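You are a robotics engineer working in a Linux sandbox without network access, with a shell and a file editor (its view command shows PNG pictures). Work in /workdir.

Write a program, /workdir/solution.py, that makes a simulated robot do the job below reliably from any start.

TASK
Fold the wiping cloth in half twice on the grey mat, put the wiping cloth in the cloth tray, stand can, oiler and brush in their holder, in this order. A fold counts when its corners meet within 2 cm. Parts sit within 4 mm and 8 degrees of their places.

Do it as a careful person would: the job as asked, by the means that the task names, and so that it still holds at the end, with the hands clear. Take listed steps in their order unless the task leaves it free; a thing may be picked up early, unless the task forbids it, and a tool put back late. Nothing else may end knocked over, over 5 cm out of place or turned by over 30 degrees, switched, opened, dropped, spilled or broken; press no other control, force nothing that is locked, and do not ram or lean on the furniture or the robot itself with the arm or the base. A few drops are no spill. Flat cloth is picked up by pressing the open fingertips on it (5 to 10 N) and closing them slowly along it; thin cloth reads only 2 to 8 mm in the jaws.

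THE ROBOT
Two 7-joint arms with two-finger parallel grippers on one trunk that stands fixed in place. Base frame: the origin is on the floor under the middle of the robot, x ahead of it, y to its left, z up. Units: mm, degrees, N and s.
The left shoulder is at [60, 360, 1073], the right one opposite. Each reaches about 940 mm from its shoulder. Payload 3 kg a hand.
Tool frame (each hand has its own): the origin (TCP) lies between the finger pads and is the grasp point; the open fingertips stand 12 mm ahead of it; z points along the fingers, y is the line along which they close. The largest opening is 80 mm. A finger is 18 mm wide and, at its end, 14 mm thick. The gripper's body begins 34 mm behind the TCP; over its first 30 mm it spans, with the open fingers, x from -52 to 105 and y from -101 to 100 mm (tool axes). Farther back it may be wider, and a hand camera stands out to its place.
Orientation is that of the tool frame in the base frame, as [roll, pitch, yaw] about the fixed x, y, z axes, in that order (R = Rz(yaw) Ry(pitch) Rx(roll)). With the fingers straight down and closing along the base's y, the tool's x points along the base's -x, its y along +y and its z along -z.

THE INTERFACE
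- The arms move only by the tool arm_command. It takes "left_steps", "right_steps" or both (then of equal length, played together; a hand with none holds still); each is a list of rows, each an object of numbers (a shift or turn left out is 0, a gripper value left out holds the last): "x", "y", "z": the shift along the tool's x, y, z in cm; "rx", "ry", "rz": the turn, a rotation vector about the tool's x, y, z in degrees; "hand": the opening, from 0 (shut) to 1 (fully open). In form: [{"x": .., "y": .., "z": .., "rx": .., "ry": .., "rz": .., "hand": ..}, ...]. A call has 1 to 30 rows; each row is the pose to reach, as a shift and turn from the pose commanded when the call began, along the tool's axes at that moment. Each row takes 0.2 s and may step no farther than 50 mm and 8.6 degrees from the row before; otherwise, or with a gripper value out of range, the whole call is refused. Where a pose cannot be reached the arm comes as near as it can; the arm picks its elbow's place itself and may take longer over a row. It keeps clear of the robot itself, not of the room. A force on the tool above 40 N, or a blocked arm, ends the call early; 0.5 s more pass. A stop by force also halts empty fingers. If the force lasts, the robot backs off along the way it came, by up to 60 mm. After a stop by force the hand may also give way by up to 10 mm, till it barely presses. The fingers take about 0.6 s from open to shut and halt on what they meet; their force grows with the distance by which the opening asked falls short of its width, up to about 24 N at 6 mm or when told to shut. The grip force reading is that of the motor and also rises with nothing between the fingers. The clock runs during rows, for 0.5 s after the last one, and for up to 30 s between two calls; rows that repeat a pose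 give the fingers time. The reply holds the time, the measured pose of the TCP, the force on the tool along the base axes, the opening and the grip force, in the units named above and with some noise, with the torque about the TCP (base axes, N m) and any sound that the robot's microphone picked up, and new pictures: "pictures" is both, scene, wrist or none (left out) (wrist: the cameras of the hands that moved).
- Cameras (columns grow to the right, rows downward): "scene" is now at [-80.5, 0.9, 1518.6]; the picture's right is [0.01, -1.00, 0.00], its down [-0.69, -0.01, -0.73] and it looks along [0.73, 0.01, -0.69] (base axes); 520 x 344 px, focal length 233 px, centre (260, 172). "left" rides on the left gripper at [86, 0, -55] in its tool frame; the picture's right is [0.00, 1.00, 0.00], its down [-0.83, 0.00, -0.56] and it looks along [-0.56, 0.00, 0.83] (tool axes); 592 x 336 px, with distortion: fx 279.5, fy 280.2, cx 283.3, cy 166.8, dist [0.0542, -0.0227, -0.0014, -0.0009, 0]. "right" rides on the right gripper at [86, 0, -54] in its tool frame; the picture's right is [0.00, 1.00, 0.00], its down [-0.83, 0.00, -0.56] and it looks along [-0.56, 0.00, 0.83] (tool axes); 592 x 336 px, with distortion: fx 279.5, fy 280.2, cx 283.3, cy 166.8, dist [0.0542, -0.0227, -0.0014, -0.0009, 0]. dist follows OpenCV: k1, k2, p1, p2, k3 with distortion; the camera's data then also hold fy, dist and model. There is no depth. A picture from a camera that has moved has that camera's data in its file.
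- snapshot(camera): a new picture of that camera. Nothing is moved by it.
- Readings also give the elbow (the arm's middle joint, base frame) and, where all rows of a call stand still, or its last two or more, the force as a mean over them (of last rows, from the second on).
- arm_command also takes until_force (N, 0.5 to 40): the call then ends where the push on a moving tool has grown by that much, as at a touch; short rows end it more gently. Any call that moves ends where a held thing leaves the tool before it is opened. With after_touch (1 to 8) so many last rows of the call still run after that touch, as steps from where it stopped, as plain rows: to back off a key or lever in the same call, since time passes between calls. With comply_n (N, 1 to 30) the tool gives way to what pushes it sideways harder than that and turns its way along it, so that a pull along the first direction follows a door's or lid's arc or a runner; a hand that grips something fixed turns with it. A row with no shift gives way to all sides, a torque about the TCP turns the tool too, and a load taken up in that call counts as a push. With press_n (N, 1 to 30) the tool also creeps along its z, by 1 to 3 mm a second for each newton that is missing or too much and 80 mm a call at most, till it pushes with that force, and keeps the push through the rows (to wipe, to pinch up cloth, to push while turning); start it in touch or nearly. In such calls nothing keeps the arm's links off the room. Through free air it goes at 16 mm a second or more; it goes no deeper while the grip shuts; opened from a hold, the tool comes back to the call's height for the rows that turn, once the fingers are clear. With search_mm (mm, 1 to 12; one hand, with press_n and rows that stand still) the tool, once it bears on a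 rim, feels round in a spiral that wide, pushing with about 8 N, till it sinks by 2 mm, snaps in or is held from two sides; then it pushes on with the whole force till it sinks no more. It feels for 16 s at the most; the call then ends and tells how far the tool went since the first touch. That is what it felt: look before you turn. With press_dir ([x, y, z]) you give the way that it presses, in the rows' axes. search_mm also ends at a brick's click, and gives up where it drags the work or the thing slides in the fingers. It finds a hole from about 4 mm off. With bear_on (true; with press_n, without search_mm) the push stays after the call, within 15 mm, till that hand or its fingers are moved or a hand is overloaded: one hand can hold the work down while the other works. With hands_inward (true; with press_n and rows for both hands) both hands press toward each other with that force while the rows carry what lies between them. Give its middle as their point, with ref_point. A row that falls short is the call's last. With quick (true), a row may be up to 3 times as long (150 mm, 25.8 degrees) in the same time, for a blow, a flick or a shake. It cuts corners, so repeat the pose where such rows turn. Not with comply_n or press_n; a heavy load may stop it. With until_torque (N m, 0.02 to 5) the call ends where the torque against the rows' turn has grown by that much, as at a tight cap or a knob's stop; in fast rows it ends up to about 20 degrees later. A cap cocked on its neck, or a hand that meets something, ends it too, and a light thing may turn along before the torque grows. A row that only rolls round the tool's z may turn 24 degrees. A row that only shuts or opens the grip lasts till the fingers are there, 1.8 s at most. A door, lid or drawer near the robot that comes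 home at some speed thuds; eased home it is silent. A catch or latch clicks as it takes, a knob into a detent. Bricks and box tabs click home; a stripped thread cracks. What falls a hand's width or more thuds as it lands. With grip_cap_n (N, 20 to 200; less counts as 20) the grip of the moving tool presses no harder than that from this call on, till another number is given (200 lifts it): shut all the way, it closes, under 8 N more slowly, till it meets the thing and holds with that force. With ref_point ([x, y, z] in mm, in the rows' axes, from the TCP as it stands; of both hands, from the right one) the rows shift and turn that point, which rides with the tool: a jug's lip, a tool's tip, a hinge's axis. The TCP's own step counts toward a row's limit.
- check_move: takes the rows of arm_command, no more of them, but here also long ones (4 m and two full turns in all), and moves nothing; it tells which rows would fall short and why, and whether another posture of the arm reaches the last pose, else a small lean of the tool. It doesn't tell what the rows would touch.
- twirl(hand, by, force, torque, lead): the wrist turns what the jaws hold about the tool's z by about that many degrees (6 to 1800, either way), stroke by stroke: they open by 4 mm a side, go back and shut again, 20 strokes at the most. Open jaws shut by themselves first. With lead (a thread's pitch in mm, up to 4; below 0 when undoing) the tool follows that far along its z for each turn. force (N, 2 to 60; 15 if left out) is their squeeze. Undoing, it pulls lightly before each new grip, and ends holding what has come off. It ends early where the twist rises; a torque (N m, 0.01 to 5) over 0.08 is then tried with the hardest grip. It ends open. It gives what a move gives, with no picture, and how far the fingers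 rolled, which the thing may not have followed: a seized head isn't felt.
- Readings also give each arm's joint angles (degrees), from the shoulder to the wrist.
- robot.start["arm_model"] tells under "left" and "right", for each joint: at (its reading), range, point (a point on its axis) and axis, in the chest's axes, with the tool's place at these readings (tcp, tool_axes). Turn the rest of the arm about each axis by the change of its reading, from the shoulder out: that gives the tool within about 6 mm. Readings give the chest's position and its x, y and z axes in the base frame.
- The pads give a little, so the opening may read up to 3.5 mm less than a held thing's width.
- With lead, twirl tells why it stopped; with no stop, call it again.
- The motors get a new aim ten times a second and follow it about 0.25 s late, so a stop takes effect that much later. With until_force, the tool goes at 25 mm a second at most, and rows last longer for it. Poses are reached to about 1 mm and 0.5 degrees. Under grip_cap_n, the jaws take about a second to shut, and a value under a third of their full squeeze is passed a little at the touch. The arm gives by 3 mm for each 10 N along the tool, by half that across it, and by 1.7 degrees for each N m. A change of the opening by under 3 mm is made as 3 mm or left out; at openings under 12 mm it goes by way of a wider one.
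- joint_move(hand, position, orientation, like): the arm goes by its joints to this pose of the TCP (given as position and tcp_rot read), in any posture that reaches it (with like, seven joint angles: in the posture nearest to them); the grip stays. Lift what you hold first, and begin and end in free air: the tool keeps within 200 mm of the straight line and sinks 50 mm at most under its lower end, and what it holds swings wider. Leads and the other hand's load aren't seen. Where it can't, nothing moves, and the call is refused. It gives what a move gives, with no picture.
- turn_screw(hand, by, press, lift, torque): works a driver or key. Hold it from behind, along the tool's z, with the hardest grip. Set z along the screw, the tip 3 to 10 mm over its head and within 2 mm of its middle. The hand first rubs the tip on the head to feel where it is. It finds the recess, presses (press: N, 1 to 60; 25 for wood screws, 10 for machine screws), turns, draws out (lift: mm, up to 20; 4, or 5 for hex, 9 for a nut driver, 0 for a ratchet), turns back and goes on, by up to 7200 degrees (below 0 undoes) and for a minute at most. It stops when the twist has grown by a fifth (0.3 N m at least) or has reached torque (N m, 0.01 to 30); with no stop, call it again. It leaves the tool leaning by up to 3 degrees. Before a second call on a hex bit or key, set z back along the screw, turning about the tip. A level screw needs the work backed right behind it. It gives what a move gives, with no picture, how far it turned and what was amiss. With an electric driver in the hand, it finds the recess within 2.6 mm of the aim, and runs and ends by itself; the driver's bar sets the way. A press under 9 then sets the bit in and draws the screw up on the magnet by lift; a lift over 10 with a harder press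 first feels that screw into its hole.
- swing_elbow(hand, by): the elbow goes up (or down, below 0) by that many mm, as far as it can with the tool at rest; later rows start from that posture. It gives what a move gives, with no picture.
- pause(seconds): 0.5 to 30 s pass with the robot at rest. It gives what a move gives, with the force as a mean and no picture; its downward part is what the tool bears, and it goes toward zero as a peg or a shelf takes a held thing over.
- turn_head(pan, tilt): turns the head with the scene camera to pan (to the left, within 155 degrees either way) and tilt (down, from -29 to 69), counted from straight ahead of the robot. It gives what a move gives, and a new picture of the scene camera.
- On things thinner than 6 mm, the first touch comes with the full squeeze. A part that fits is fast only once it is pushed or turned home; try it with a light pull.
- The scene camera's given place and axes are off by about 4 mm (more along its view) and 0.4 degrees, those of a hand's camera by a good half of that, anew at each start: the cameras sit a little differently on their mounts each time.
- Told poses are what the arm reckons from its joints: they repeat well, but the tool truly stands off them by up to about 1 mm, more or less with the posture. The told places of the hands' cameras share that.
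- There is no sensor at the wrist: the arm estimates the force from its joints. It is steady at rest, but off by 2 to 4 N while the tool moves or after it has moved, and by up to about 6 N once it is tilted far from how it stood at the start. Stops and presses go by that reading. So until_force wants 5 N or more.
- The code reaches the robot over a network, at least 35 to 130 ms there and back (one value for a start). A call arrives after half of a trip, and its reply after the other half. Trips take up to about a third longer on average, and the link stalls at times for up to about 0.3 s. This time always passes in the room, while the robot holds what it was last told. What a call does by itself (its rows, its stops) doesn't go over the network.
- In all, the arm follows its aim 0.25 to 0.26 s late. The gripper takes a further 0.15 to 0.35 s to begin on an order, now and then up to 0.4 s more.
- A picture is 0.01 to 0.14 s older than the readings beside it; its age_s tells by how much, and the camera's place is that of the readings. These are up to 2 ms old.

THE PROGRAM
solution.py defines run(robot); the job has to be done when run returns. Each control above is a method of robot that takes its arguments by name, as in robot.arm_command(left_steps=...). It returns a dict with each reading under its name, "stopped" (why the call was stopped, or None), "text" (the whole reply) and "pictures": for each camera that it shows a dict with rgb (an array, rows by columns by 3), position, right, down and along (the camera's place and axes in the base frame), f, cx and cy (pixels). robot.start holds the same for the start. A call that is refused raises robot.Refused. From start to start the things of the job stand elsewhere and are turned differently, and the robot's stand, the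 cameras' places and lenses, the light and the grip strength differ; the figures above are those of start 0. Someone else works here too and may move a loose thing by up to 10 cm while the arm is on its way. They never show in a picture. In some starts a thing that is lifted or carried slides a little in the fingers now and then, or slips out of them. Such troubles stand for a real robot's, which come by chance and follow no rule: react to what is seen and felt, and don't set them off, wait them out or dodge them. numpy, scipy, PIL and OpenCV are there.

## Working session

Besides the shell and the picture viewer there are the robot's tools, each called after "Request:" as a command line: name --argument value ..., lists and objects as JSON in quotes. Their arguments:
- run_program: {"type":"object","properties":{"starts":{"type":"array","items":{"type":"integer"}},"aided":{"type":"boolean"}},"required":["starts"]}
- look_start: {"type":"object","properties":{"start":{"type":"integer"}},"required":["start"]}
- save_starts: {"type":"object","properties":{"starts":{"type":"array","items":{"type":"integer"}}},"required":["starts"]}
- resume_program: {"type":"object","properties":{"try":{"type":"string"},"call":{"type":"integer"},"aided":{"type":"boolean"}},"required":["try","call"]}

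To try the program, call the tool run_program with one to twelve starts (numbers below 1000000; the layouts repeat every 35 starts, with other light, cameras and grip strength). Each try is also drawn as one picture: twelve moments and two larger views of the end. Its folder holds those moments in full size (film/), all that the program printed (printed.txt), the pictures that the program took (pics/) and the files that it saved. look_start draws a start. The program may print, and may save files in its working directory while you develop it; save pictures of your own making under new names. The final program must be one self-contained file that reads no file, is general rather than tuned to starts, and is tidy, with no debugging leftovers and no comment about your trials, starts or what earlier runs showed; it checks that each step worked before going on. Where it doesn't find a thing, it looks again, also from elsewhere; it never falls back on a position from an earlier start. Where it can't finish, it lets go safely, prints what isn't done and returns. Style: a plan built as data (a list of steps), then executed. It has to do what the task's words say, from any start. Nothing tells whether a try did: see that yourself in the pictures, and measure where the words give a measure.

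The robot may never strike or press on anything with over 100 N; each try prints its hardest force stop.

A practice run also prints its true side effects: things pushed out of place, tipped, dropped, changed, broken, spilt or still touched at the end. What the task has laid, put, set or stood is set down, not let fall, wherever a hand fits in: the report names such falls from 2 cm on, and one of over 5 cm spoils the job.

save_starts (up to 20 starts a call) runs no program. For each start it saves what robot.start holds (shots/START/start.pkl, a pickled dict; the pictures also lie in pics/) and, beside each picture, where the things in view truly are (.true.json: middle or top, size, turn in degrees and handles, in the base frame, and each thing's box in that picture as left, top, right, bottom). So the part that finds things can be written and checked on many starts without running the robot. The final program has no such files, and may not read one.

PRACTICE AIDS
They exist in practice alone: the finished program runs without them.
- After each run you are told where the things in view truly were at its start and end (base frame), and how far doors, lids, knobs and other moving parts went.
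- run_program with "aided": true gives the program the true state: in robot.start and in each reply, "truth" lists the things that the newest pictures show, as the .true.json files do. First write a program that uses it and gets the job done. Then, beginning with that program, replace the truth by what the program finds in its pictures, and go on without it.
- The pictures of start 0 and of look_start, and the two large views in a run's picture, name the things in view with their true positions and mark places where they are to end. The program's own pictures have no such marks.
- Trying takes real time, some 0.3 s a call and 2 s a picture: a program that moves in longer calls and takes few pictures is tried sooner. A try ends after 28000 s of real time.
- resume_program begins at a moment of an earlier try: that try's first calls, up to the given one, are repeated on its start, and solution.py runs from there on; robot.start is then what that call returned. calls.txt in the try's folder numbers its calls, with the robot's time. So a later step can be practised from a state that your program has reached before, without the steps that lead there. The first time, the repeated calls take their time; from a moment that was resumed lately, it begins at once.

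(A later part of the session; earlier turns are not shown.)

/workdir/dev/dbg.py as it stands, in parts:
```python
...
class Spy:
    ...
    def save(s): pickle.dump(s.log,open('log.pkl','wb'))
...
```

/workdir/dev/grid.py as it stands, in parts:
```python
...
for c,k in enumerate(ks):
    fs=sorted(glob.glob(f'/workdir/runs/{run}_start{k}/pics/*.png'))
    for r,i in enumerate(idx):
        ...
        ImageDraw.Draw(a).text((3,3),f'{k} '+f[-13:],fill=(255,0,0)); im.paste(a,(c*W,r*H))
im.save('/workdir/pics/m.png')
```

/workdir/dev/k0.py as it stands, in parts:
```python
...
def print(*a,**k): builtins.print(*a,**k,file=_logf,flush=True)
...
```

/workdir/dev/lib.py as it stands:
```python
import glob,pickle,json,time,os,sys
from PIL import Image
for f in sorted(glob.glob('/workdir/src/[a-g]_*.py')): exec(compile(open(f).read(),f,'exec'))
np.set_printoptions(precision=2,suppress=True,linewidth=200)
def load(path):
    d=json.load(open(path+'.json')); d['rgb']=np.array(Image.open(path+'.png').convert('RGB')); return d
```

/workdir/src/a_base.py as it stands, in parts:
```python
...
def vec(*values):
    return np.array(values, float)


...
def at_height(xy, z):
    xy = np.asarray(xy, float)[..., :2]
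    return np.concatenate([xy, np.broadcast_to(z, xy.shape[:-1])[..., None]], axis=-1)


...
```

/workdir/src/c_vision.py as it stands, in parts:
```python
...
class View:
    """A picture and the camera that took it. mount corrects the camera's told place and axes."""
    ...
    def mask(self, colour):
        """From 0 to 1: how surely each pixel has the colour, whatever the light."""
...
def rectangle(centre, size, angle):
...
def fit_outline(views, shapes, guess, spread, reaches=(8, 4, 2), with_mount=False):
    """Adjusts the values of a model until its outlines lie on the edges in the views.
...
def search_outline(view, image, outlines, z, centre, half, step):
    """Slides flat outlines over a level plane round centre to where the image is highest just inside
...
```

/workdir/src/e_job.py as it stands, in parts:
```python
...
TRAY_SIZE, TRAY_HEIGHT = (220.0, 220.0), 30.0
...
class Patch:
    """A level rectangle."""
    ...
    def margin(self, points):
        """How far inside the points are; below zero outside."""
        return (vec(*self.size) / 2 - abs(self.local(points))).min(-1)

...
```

Request:
run_program --starts '[0,1,2,3,4,5,6,7,8,9,10,11]' --aided true

```text
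start 0: the program ran to its end; ended at 234 s after 111 calls; force stops 0; side effects: none; picture: runs/028_start0/film.png
truly, at the start (base frame, mm): wiping cloth middle [765.0, 195.0, 742.0], its own corners [[604.0, 327.0, 741.0], [633.0, 33.0, 741.0], [926.0, 79.0, 741.0], [899.0, 343.0, 741.0]], 95% lying open; grey mat top [760.0, 200.0, 740.0], turned -90.0 degrees; cloth tray top [818.0, -135.0, 744.0], turned -90.0 degrees; cleaner can middle [654.0, -308.0, 802.0], turned -65.0 degrees; oiler middle [858.0, -324.0, 792.0], turned -79.0 degrees; dusting brush middle [785.0, -331.0, 799.0], turned -78.0 degrees
truly, at the end (base frame, mm): wiping cloth middle [835.0, -132.0, 755.0], its own corners [[780.0, -199.0, 747.0], [781.0, -190.0, 770.0], [760.0, -193.0, 765.0], [785.0, -196.0, 745.0]], 23% lying open; grey mat top [760.0, 200.0, 740.0], turned -90.0 degrees; cloth tray top [818.0, -135.0, 744.0], turned -90.0 degrees; cleaner can middle [654.0, -308.0, 802.0], turned -65.0 degrees; oiler middle [858.0, -324.0, 792.0], turned -79.0 degrees; dusting brush middle [785.0, -331.0, 799.0], turned -78.0 degrees
direct spine
over 18 [3.2, 3.6] | 829,0,4 827,0,3 826,3,1 827,3,6
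[5.6] | 780,-199,7 781,-190,30 760,-193,25 785,-196,5 mid [20.8 -0.7] SPREAD 32
fold 5 148 293 turn 4 turn 5

start 1: the program ran to its end; ended at 246 s after 111 calls; force stops 0; side effects: none; picture: runs/028_start1/film.png
truly, at the start (base frame, mm): wiping cloth middle [765.0, 195.0, 742.0], its own corners [[604.0, 327.0, 741.0], [633.0, 33.0, 741.0], [926.0, 79.0, 741.0], [899.0, 343.0, 741.0]], 95% lying open; grey mat top [760.0, 200.0, 740.0], turned -90.0 degrees; cloth tray top [818.0, -135.0, 744.0], turned -90.0 degrees; cleaner can middle [628.0, -323.0, 802.0], turned -94.0 degrees; oiler middle [731.0, -333.0, 792.0], turned -125.0 degrees; dusting brush middle [849.0, -315.0, 799.0], turned -89.0 degrees; cloth tray middle [818.0, -135.0, 755.0], turned -90.0 degrees
truly, at the end (base frame, mm): wiping cloth middle [821.0, -131.0, 748.0], its own corners [[750.0, -196.0, 747.0], [743.0, -198.0, 753.0], [743.0, -198.0, 754.0], [753.0, -194.0, 745.0]], 26% lying open; grey mat top [760.0, 200.0, 740.0], turned -90.0 degrees; cloth tray top [818.0, -135.0, 744.0], turned -90.0 degrees; cleaner can middle [628.0, -323.0, 802.0], turned -94.0 degrees; oiler middle [731.0, -333.0, 792.0], turned -125.0 degrees; dusting brush middle [849.0, -315.0, 799.0], turned -89.0 degrees
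farrim spine
over 20 [3.1, 3.1] | 825,1,4 826,1,3 824,4,1 823,4,6
[5.1] | 750,-196,7 743,-198,13 743,-198,14 753,-194,5 mid [2.5 2.2] SPREAD 14
fold 4 148 294 turn 4 turn 5

start 2: the program ran to its end; ended at 240 s after 111 calls; force stops 0; side effects: none; picture: runs/028_start2/film.png
truly, at the start (base frame, mm): wiping cloth middle [765.0, 195.0, 742.0], its own corners [[604.0, 327.0, 741.0], [633.0, 33.0, 741.0], [926.0, 79.0, 741.0], [899.0, 343.0, 741.0]], 95% lying open; grey mat top [760.0, 200.0, 740.0], turned -90.0 degrees; cloth tray top [818.0, -135.0, 744.0], turned -90.0 degrees; cleaner can middle [600.0, -264.0, 802.0], turned -120.0 degrees; oiler middle [651.0, -328.0, 792.0], turned -87.0 degrees; dusting brush middle [716.0, -311.0, 799.0], turned -97.0 degrees; cloth tray middle [818.0, -135.0, 755.0], turned -90.0 degrees
truly, at the end (base frame, mm): wiping cloth middle [843.0, -132.0, 756.0], its own corners [[876.0, -219.0, 747.0], [878.0, -217.0, 749.0], [874.0, -214.0, 750.0], [876.0, -215.0, 745.0]], 22% lying open; grey mat top [760.0, 200.0, 740.0], turned -90.0 degrees; cloth tray top [818.0, -135.0, 744.0], turned -90.0 degrees; cleaner can middle [600.0, -264.0, 802.0], turned -120.0 degrees; oiler middle [651.0, -328.0, 792.0], turned -87.0 degrees; dusting brush middle [716.0, -311.0, 799.0], turned -97.0 degrees; cloth tray middle [818.0, -135.0, 755.0], turned -90.0 degrees
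direct open
over 20 [2.7, 2.7] | 827,3,3 823,0,3 821,4,1 825,7,6
ERROR put Failed('the cloth is not wholly in the tray')
fold 7 149 296 turn 7 turn 12

start 3: the program ran to its end; ended at 250 s after 111 calls; force stops 0; side effects: none; picture: runs/028_start3/film.png
truly, at the start (base frame, mm): wiping cloth middle [765.0, 195.0, 742.0], its own corners [[604.0, 327.0, 741.0], [633.0, 33.0, 741.0], [926.0, 79.0, 741.0], [899.0, 343.0, 741.0]], 95% lying open; grey mat top [760.0, 200.0, 740.0], turned -90.0 degrees; cloth tray top [818.0, -135.0, 744.0], turned -90.0 degrees; cleaner can middle [596.0, -336.0, 802.0], turned -70.0 degrees; oiler middle [828.0, -326.0, 792.0], turned -91.0 degrees; dusting brush middle [704.0, -327.0, 799.0], turned -98.0 degrees; cloth tray middle [818.0, -135.0, 755.0], turned -90.0 degrees
truly, at the end (base frame, mm): wiping cloth middle [824.0, -131.0, 748.0], its own corners [[895.0, -204.0, 747.0], [887.0, -207.0, 749.0], [881.0, -205.0, 751.0], [895.0, -201.0, 745.0]], 27% lying open; grey mat top [760.0, 200.0, 740.0], turned -90.0 degrees; cloth tray top [818.0, -135.0, 744.0], turned -90.0 degrees; cleaner can middle [596.0, -336.0, 802.0], turned -70.0 degrees; oiler middle [828.0, -326.0, 792.0], turned -91.0 degrees; dusting brush middle [704.0, -327.0, 799.0], turned -98.0 degrees
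farrim open
over 20 [4.2, 2.9] | 822,0,4 824,-1,3 822,2,1 820,2,6
[4.6] | 895,-204,7 887,-207,9 881,-205,11 895,-201,5 mid [2.5 1.3] SPREAD 16
fold 3 149 296 turn 4 turn 8

start 4: the program ran to its end; ended at 247 s after 111 calls; force stops 0; side effects: none; picture: runs/028_start4/film.png
truly, at the start (base frame, mm): wiping cloth middle [765.0, 195.0, 742.0], its own corners [[604.0, 327.0, 741.0], [633.0, 33.0, 741.0], [926.0, 79.0, 741.0], [899.0, 343.0, 741.0]], 95% lying open; grey mat top [760.0, 200.0, 740.0], turned -90.0 degrees; cloth tray top [818.0, -135.0, 744.0], turned -90.0 degrees; cleaner can middle [586.0, -308.0, 802.0], turned -89.0 degrees; oiler middle [734.0, -287.0, 792.0], turned -116.0 degrees; dusting brush middle [706.0, -337.0, 799.0], turned -56.0 degrees; cloth tray middle [818.0, -135.0, 755.0], turned -90.0 degrees
truly, at the end (base frame, mm): wiping cloth middle [815.0, -135.0, 749.0], its own corners [[887.0, -207.0, 748.0], [886.0, -205.0, 747.0], [883.0, -202.0, 745.0], [884.0, -206.0, 750.0]], 26% lying open; grey mat top [760.0, 200.0, 740.0], turned -90.0 degrees; cloth tray top [818.0, -135.0, 744.0], turned -90.0 degrees; cleaner can middle [586.0, -308.0, 802.0], turned -89.0 degrees; oiler middle [734.0, -287.0, 792.0], turned -116.0 degrees; dusting brush middle [706.0, -337.0, 799.0], turned -56.0 degrees
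rim spine
over 17 [3.1, 3.1] | 831,4,4 828,3,3 826,6,1 830,6,6
[4.7] | 887,-207,8 886,-205,7 883,-202,5 884,-206,10 mid [-2.2 -1.6] SPREAD 7
fold 5 147 293 turn 7 turn 7

start 5: the program ran to its end; ended at 241 s after 111 calls; force stops 0; side effects: none; picture: runs/028_start5/film.png
truly, at the start (base frame, mm): wiping cloth middle [765.0, 195.0, 742.0], its own corners [[604.0, 327.0, 741.0], [633.0, 33.0, 741.0], [926.0, 79.0, 741.0], [899.0, 343.0, 741.0]], 95% lying open; grey mat top [760.0, 200.0, 740.0], turned -90.0 degrees; cloth tray top [818.0, -135.0, 744.0], turned -90.0 degrees; cleaner can middle [646.0, -328.0, 802.0], turned -85.0 degrees; oiler middle [732.0, -332.0, 792.0], turned -68.0 degrees; dusting brush middle [739.0, -285.0, 799.0], turned -76.0 degrees
truly, at the end (base frame, mm): wiping cloth middle [835.0, -130.0, 756.0], its own corners [[762.0, -164.0, 754.0], [759.0, -153.0, 745.0], [749.0, -168.0, 749.0], [787.0, -194.0, 745.0]], 22% lying open; grey mat top [760.0, 200.0, 740.0], turned -90.0 degrees; cloth tray top [818.0, -135.0, 744.0], turned -90.0 degrees; cleaner can middle [646.0, -328.0, 802.0], turned -85.0 degrees; oiler middle [732.0, -332.0, 792.0], turned -68.0 degrees; dusting brush middle [739.0, -285.0, 799.0], turned -76.0 degrees
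direct spine
over 18 [3.8, 2.8] | 828,4,4 827,3,3 826,6,1 827,7,6
[4.7] | 762,-164,14 759,-153,5 749,-168,9 787,-194,5 mid [13.9  5.1] SPREAD 50
fold 4 148 293 turn 4 turn 5

start 6: the program ran to its end; ended at 241 s after 112 calls; force stops 0; side effects: none; picture: runs/028_start6/film.png
truly, at the start (base frame, mm): wiping cloth middle [765.0, 195.0, 742.0], its own corners [[604.0, 327.0, 741.0], [633.0, 33.0, 741.0], [926.0, 79.0, 741.0], [899.0, 343.0, 741.0]], 95% lying open; grey mat top [760.0, 200.0, 740.0], turned -90.0 degrees; cloth tray top [818.0, -135.0, 744.0], turned -90.0 degrees; cleaner can middle [593.0, -320.0, 802.0], turned -77.0 degrees; oiler middle [790.0, -349.0, 792.0], turned -107.0 degrees; dusting brush middle [780.0, -280.0, 799.0], turned -112.0 degrees; cloth tray middle [818.0, -135.0, 755.0], turned -90.0 degrees
truly, at the end (base frame, mm): wiping cloth middle [822.0, -131.0, 748.0], its own corners [[746.0, -197.0, 747.0], [745.0, -199.0, 752.0], [743.0, -194.0, 753.0], [758.0, -196.0, 745.0]], 27% lying open; grey mat top [760.0, 200.0, 740.0], turned -90.0 degrees; cloth tray top [818.0, -135.0, 744.0], turned -90.0 degrees; cleaner can middle [593.0, -320.0, 802.0], turned -77.0 degrees; oiler middle [790.0, -349.0, 792.0], turned -107.0 degrees; dusting brush middle [780.0, -280.0, 799.0], turned -112.0 degrees
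farrim spine
over 16 [2.9, 3.0] | 835,2,3 827,-1,3 827,5,1 832,4,7
[4.4] | 746,-197,7 745,-199,12 743,-194,13 758,-196,5 mid [5.8 3.4] SPREAD 17
fold 6 149 296 turn 6 turn 9

start 7: the program ran to its end; ended at 251 s after 114 calls; force stops 0; side effects: none; picture: runs/028_start7/film.png
truly, at the start (base frame, mm): wiping cloth middle [765.0, 195.0, 742.0], its own corners [[604.0, 327.0, 741.0], [633.0, 33.0, 741.0], [926.0, 79.0, 741.0], [899.0, 343.0, 741.0]], 95% lying open; grey mat top [760.0, 200.0, 740.0], turned -90.0 degrees; cloth tray top [818.0, -135.0, 744.0], turned -90.0 degrees; cleaner can middle [611.0, -287.0, 802.0], turned -114.0 degrees; oiler middle [692.0, -314.0, 792.0], turned -59.0 degrees; dusting brush middle [764.0, -346.0, 799.0], turned -54.0 degrees
truly, at the end (base frame, mm): wiping cloth middle [847.0, -130.0, 757.0], its own corners [[854.0, -214.0, 761.0], [853.0, -213.0, 768.0], [843.0, -206.0, 776.0], [890.0, -215.0, 745.0]], 21% lying open; grey mat top [760.0, 200.0, 740.0], turned -90.0 degrees; cloth tray top [818.0, -135.0, 744.0], turned -90.0 degrees; cleaner can middle [611.0, -287.0, 802.0], turned -114.0 degrees; oiler middle [692.0, -314.0, 792.0], turned -59.0 degrees; dusting brush middle [764.0, -346.0, 799.0], turned -54.0 degrees
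direct open
over 17 [3.2, 3.2] | 829,4,3 827,2,3 825,4,1 828,7,6
ERROR put Failed('the cloth is not wholly in the tray')
fold 5 147 293 turn 5 turn 9

start 8: the program ran to its end; ended at 241 s after 111 calls; force stops 0; side effects: none; picture: runs/028_start8/film.png
truly, at the start (base frame, mm): wiping cloth middle [765.0, 195.0, 742.0], its own corners [[604.0, 327.0, 741.0], [633.0, 33.0, 741.0], [926.0, 79.0, 741.0], [899.0, 343.0, 741.0]], 95% lying open; grey mat top [760.0, 200.0, 740.0], turned -90.0 degrees; cloth tray top [818.0, -135.0, 744.0], turned -90.0 degrees; cleaner can middle [646.0, -303.0, 802.0], turned -76.0 degrees; oiler middle [798.0, -352.0, 792.0], turned -103.0 degrees; dusting brush middle [818.0, -302.0, 799.0], turned -71.0 degrees; cloth tray middle [818.0, -135.0, 755.0], turned -90.0 degrees
truly, at the end (base frame, mm): wiping cloth middle [825.0, -151.0, 750.0], its own corners [[890.0, -228.0, 747.0], [889.0, -226.0, 749.0], [882.0, -224.0, 751.0], [885.0, -224.0, 745.0]], 26% lying open; grey mat top [760.0, 200.0, 740.0], turned -90.0 degrees; cloth tray top [818.0, -135.0, 744.0], turned -90.0 degrees; cleaner can middle [646.0, -303.0, 802.0], turned -76.0 degrees; oiler middle [798.0, -352.0, 792.0], turned -103.0 degrees; dusting brush middle [818.0, -302.0, 799.0], turned -71.0 degrees
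farrim open
over 17 [3.9, 2.7] | 828,-1,4 827,1,3 825,4,1 827,2,6
[4.7] | 890,-228,7 889,-226,9 882,-224,11 885,-224,5 mid [8.6 1.7] SPREAD 10
fold 4 147 292 turn 6 turn 9

start 9: the program ran to its end; ended at 240 s after 111 calls; force stops 0; side effects: none; picture: runs/028_start9/film.png
truly, at the start (base frame, mm): wiping cloth middle [765.0, 195.0, 742.0], its own corners [[604.0, 327.0, 741.0], [633.0, 33.0, 741.0], [926.0, 79.0, 741.0], [899.0, 343.0, 741.0]], 95% lying open; grey mat top [760.0, 200.0, 740.0], turned -90.0 degrees; cloth tray top [818.0, -135.0, 744.0], turned -90.0 degrees; cleaner can middle [641.0, -308.0, 802.0], turned -69.0 degrees; oiler middle [719.0, -327.0, 792.0], turned -75.0 degrees; dusting brush middle [799.0, -278.0, 799.0], turned -113.0 degrees
truly, at the end (base frame, mm): wiping cloth middle [816.0, -136.0, 750.0], its own corners [[888.0, -206.0, 748.0], [886.0, -206.0, 747.0], [883.0, -204.0, 745.0], [885.0, -205.0, 750.0]], 26% lying open; grey mat top [760.0, 200.0, 740.0], turned -90.0 degrees; cloth tray top [818.0, -135.0, 744.0], turned -90.0 degrees; cleaner can middle [641.0, -308.0, 802.0], turned -69.0 degrees; oiler middle [719.0, -327.0, 792.0], turned -75.0 degrees; dusting brush middle [799.0, -278.0, 799.0], turned -113.0 degrees
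rim spine
over 16 [3.5, 3.0] | 832,2,4 830,1,3 828,5,1 831,5,6
[5.5] | 888,-206,8 886,-206,7 883,-204,5 885,-205,10 mid [-3.1 -0.2] SPREAD 6
fold 5 147 292 turn 5 turn 6

start 10: the program ran to its end; ended at 242 s after 111 calls; force stops 0; side effects: none; picture: runs/028_start10/film.png
truly, at the start (base frame, mm): wiping cloth middle [765.0, 195.0, 742.0], its own corners [[604.0, 327.0, 741.0], [633.0, 33.0, 741.0], [926.0, 79.0, 741.0], [899.0, 343.0, 741.0]], 95% lying open; grey mat top [760.0, 200.0, 740.0], turned -90.0 degrees; cloth tray top [818.0, -135.0, 744.0], turned -90.0 degrees; cleaner can middle [596.0, -272.0, 802.0], turned -82.0 degrees; oiler middle [614.0, -340.0, 792.0], turned -60.0 degrees; dusting brush middle [753.0, -283.0, 799.0], turned -121.0 degrees; cloth tray middle [818.0, -135.0, 755.0], turned -90.0 degrees
truly, at the end (base frame, mm): wiping cloth middle [824.0, -133.0, 748.0], its own corners [[749.0, -199.0, 747.0], [749.0, -200.0, 750.0], [745.0, -200.0, 752.0], [763.0, -201.0, 745.0]], 27% lying open; grey mat top [760.0, 200.0, 740.0], turned -90.0 degrees; cloth tray top [818.0, -135.0, 744.0], turned -90.0 degrees; cleaner can middle [596.0, -272.0, 802.0], turned -82.0 degrees; oiler middle [614.0, -340.0, 792.0], turned -60.0 degrees; dusting brush middle [753.0, -283.0, 799.0], turned -121.0 degrees
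farrim spine
over 18 [3.4, 2.8] | 828,-3,4 822,-3,3 820,1,1 827,0,6
[4.3] | 749,-199,7 749,-200,10 745,-200,12 763,-201,5 mid [2.8 3.2] SPREAD 19
fold 4 149 296 turn 5 turn 9

start 11: the program ran to its end; ended at 241 s after 111 calls; force stops 0; side effects: none; picture: runs/028_start11/film.png
truly, at the start (base frame, mm): wiping cloth middle [765.0, 195.0, 742.0], its own corners [[604.0, 327.0, 741.0], [633.0, 33.0, 741.0], [926.0, 79.0, 741.0], [899.0, 343.0, 741.0]], 95% lying open; grey mat top [760.0, 200.0, 740.0], turned -90.0 degrees; cloth tray top [818.0, -135.0, 744.0], turned -90.0 degrees; cleaner can middle [666.0, -322.0, 802.0], turned -116.0 degrees; oiler middle [604.0, -308.0, 792.0], turned -100.0 degrees; dusting brush middle [852.0, -298.0, 799.0], turned -61.0 degrees
truly, at the end (base frame, mm): wiping cloth middle [829.0, -132.0, 748.0], its own corners [[900.0, -207.0, 747.0], [896.0, -204.0, 749.0], [890.0, -202.0, 751.0], [900.0, -203.0, 745.0]], 27% lying open; grey mat top [760.0, 200.0, 740.0], turned -90.0 degrees; cloth tray top [818.0, -135.0, 744.0], turned -90.0 degrees; cleaner can middle [666.0, -322.0, 802.0], turned -116.0 degrees; oiler middle [604.0, -308.0, 792.0], turned -100.0 degrees; dusting brush middle [852.0, -298.0, 799.0], turned -61.0 degrees
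farrim open
over 19 [3.2, 2.9] | 828,1,4 824,1,3 822,4,1 826,4,6
[4.2] | 900,-207,7 896,-204,9 890,-202,11 900,-203,5 mid [7.6 0.4] SPREAD 12
fold 4 148 294 turn 6 turn 9
```

```bash
cd /workdir/dev; cat > t8.py <<'E'
from lib import *
ims=[]
for d in sorted(glob.glob('/workdir/runs/028_*'),key=lambda d:int(d.split('start')[1])):
    f=sorted(glob.glob(d+'/pics/*.png'))[-8][:-4]; v=View(load(f),np.zeros(6)); angles=np.arange(-44,45,2)
    c,k,con=search_outline(v,v.mask('light'),[rectangle(0,TRAY_SIZE,a) for a in angles],770,vec(818,-135),130,3)
    print(d[-7:],f[-9:],c,angles[k],round(con,2))
    if d.endswith(('t8','t0','t3')):
        ims.append(np.hstack([v.rgb,np.repeat(v.mask('light')[...,None]*255,3,2)]))
Image.fromarray(np.vstack(ims).astype(np.uint8)).resize((1776,1071)).save('/workdir/pics/m.png')
E
python t8.py
```

```text
_start0 113_right [ 815. -138.] 0 0.65
_start1 114_right [ 818. -132.] 0 0.64
_start2 115_right [ 809. -132.] 0 0.65
_start3 114_right [ 815. -132.] 0 0.66
_start4 113_right [ 815. -132.] 0 0.65
_start5 113_right [ 818. -132.] 0 0.64
_start6 114_right [ 818. -129.] 0 0.66
_start7 122_right [ 689. -264.] -44 0.0
_start8 114_right [ 815. -129.] 0 0.63
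_start9 113_right [ 812. -132.] 0 0.66
start10 113_right [ 815. -135.] 0 0.64
start11 114_right [ 812. -135.] 0 0.65
```

View /workdir/pics/m.png

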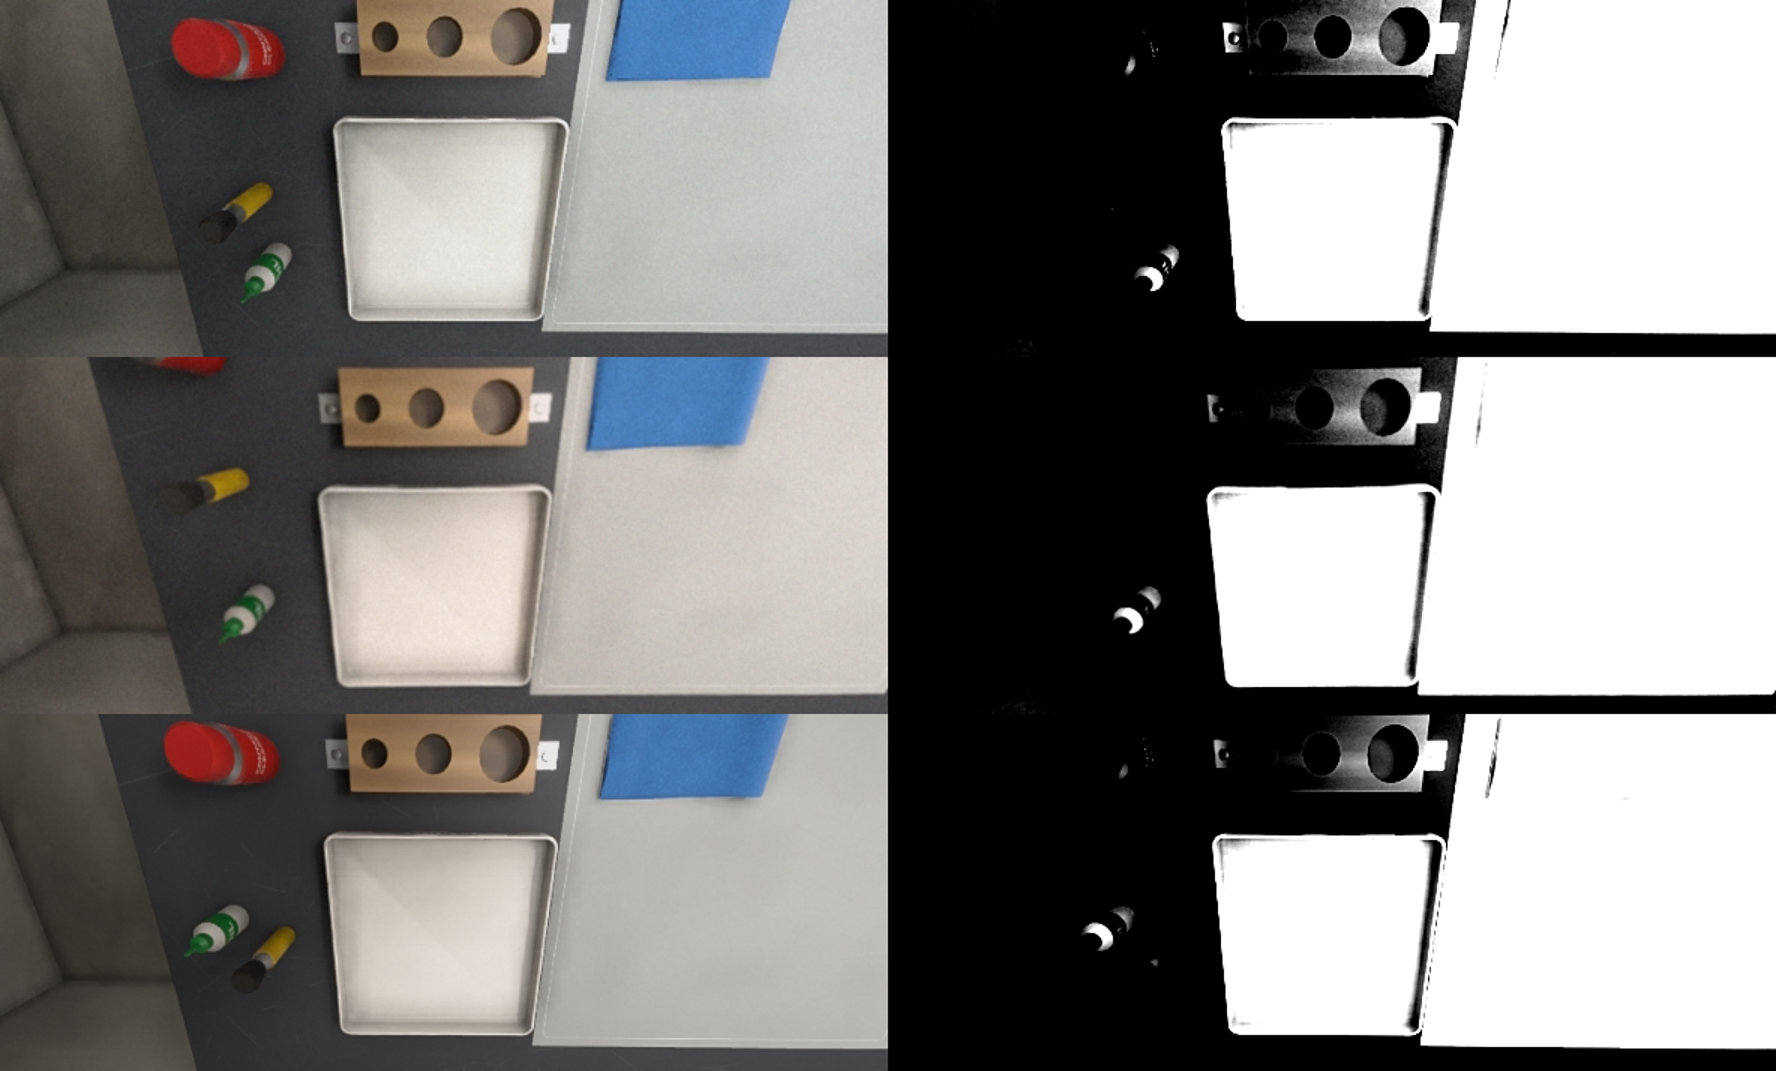

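```bash
cd /workdir/dev; cat > t8.py <<'E'
from lib import *
mat=Patch(vec(760,200),0,(404,430))
for d in sorted(glob.glob('/workdir/runs/028_*'),key=lambda d:int(d.split('start')[1])):
    f=[f for f in sorted(glob.glob(d+'/pics/*right.png')) if json.load(open(f[:-3]+'json'))['position'][2]>1100][-2 if not d.endswith(('t7','t2')) else -2][:-4]; v=View(load(f),np.zeros(6))
    for c0 in (vec(818,-153),vec(809,-129)):
        clear=mat.margin(rectangle(at_height(c0,770),TRAY_SIZE,0)[0])<-35
        a,s=fit_outline([v],lambda v,_:{'light':rectangle(at_height(v,770),TRAY_SIZE,v[2])[:,clear]},np.r_[c0,2],vec(30,30,10),(26,8,3))
        b,s2=fit_outline([v],lambda v,_:{'light':rectangle(at_height(v,770),(v[3],v[3]),v[2])[:,clear]},np.r_[c0,0,220],vec(30,30,10,20),(26,8,3))
        print(d[-7:],f[-9:],a,round(s,2),b,round(s2,2))
E
python t8.py
```

```text
_start0 113_right [ 818.89 -140.3    -0.15] 1.0 [ 819.08 -139.8    -0.14  221.01] 1.0
_start0 113_right [ 818.92 -140.3    -0.18] 1.0 [ 819.11 -139.76   -0.17  221.08] 1.0
_start1 114_right [ 817.38 -135.57   -0.23] 1.0 [ 817.75 -134.62   -0.21  221.89] 1.0
_start1 114_right [ 817.42 -135.57   -0.27] 1.0 [ 817.79 -134.64   -0.26  221.85] 1.0
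_start2 115_right [ 810.85 -134.38   -0.25] 0.97 [ 810.63 -135.65   -0.28  217.45] 0.97
_start2 115_right [ 810.78 -134.36   -0.22] 0.97 [ 810.69 -135.64   -0.34  217.47] 0.97
_start3 114_right [ 817.42 -137.      0.08] 0.97 [ 817.54 -136.48    0.09  221.02] 0.99
_start3 114_right [ 817.47 -136.99    0.03] 1.0 [ 817.6  -136.54    0.02  220.9 ] 1.0
_start4 113_right [ 816.64 -135.04   -0.11] 0.97 [ 816.63 -135.15   -0.12  219.8 ] 0.97
_start4 113_right [ 816.74 -135.04   -0.21] 1.0 [ 816.7  -135.17   -0.22  219.73] 1.0
_start5 113_right [ 817.28 -136.05   -0.07] 0.96 [ 817.84 -134.77   -0.03  222.51] 0.96
_start5 113_right [ 817.3  -136.04   -0.1 ] 0.98 [ 817.89 -134.8    -0.1   222.44] 0.98
_start6 114_right [ 818.77 -131.74   -0.07] 1.0 [ 818.52 -132.44   -0.1   218.6 ] 1.0
_start6 114_right [ 818.83 -131.74   -0.12] 1.0 [ 818.54 -132.49   -0.14  218.49] 1.0
_start7 139_right [ 817.05 -134.79   -0.09] 0.98 [ 817.7  -134.2    -0.11  221.2 ] 0.96
_start7 139_right [ 817.19 -134.78   -0.2 ] 1.0 [ 816.97 -135.01   -0.21  219.55] 1.0
_start8 114_right [ 818.22 -134.71   -0.05] 1.0 [ 818.05 -135.26   -0.02  218.9 ] 1.0
_start8 114_right [ 818.22 -134.7    -0.05] 1.0 [ 818.06 -135.22   -0.03  218.96] 1.0
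_start9 113_right [ 813.33 -133.92    0.01] 1.0 [ 813.08 -134.78    0.    218.29] 1.0
_start9 113_right [ 813.45 -133.92   -0.07] 1.0 [ 813.13 -134.8    -0.06  218.24] 1.0
start10 113_right [ 817.69 -136.85    0.19] 0.92 [ 817.68 -136.75    0.16  220.21] 0.92
start10 113_right [ 817.71 -136.84    0.16] 0.91 [ 817.71 -136.76    0.13  220.17] 0.91
start11 114_right [ 814.97 -135.34   -0.05] 0.99 [ 814.95 -135.43   -0.04  219.81] 0.96
start11 114_right [ 815.02 -135.33   -0.11] 1.0 [ 815.   -135.42   -0.1   219.82] 0.95
```

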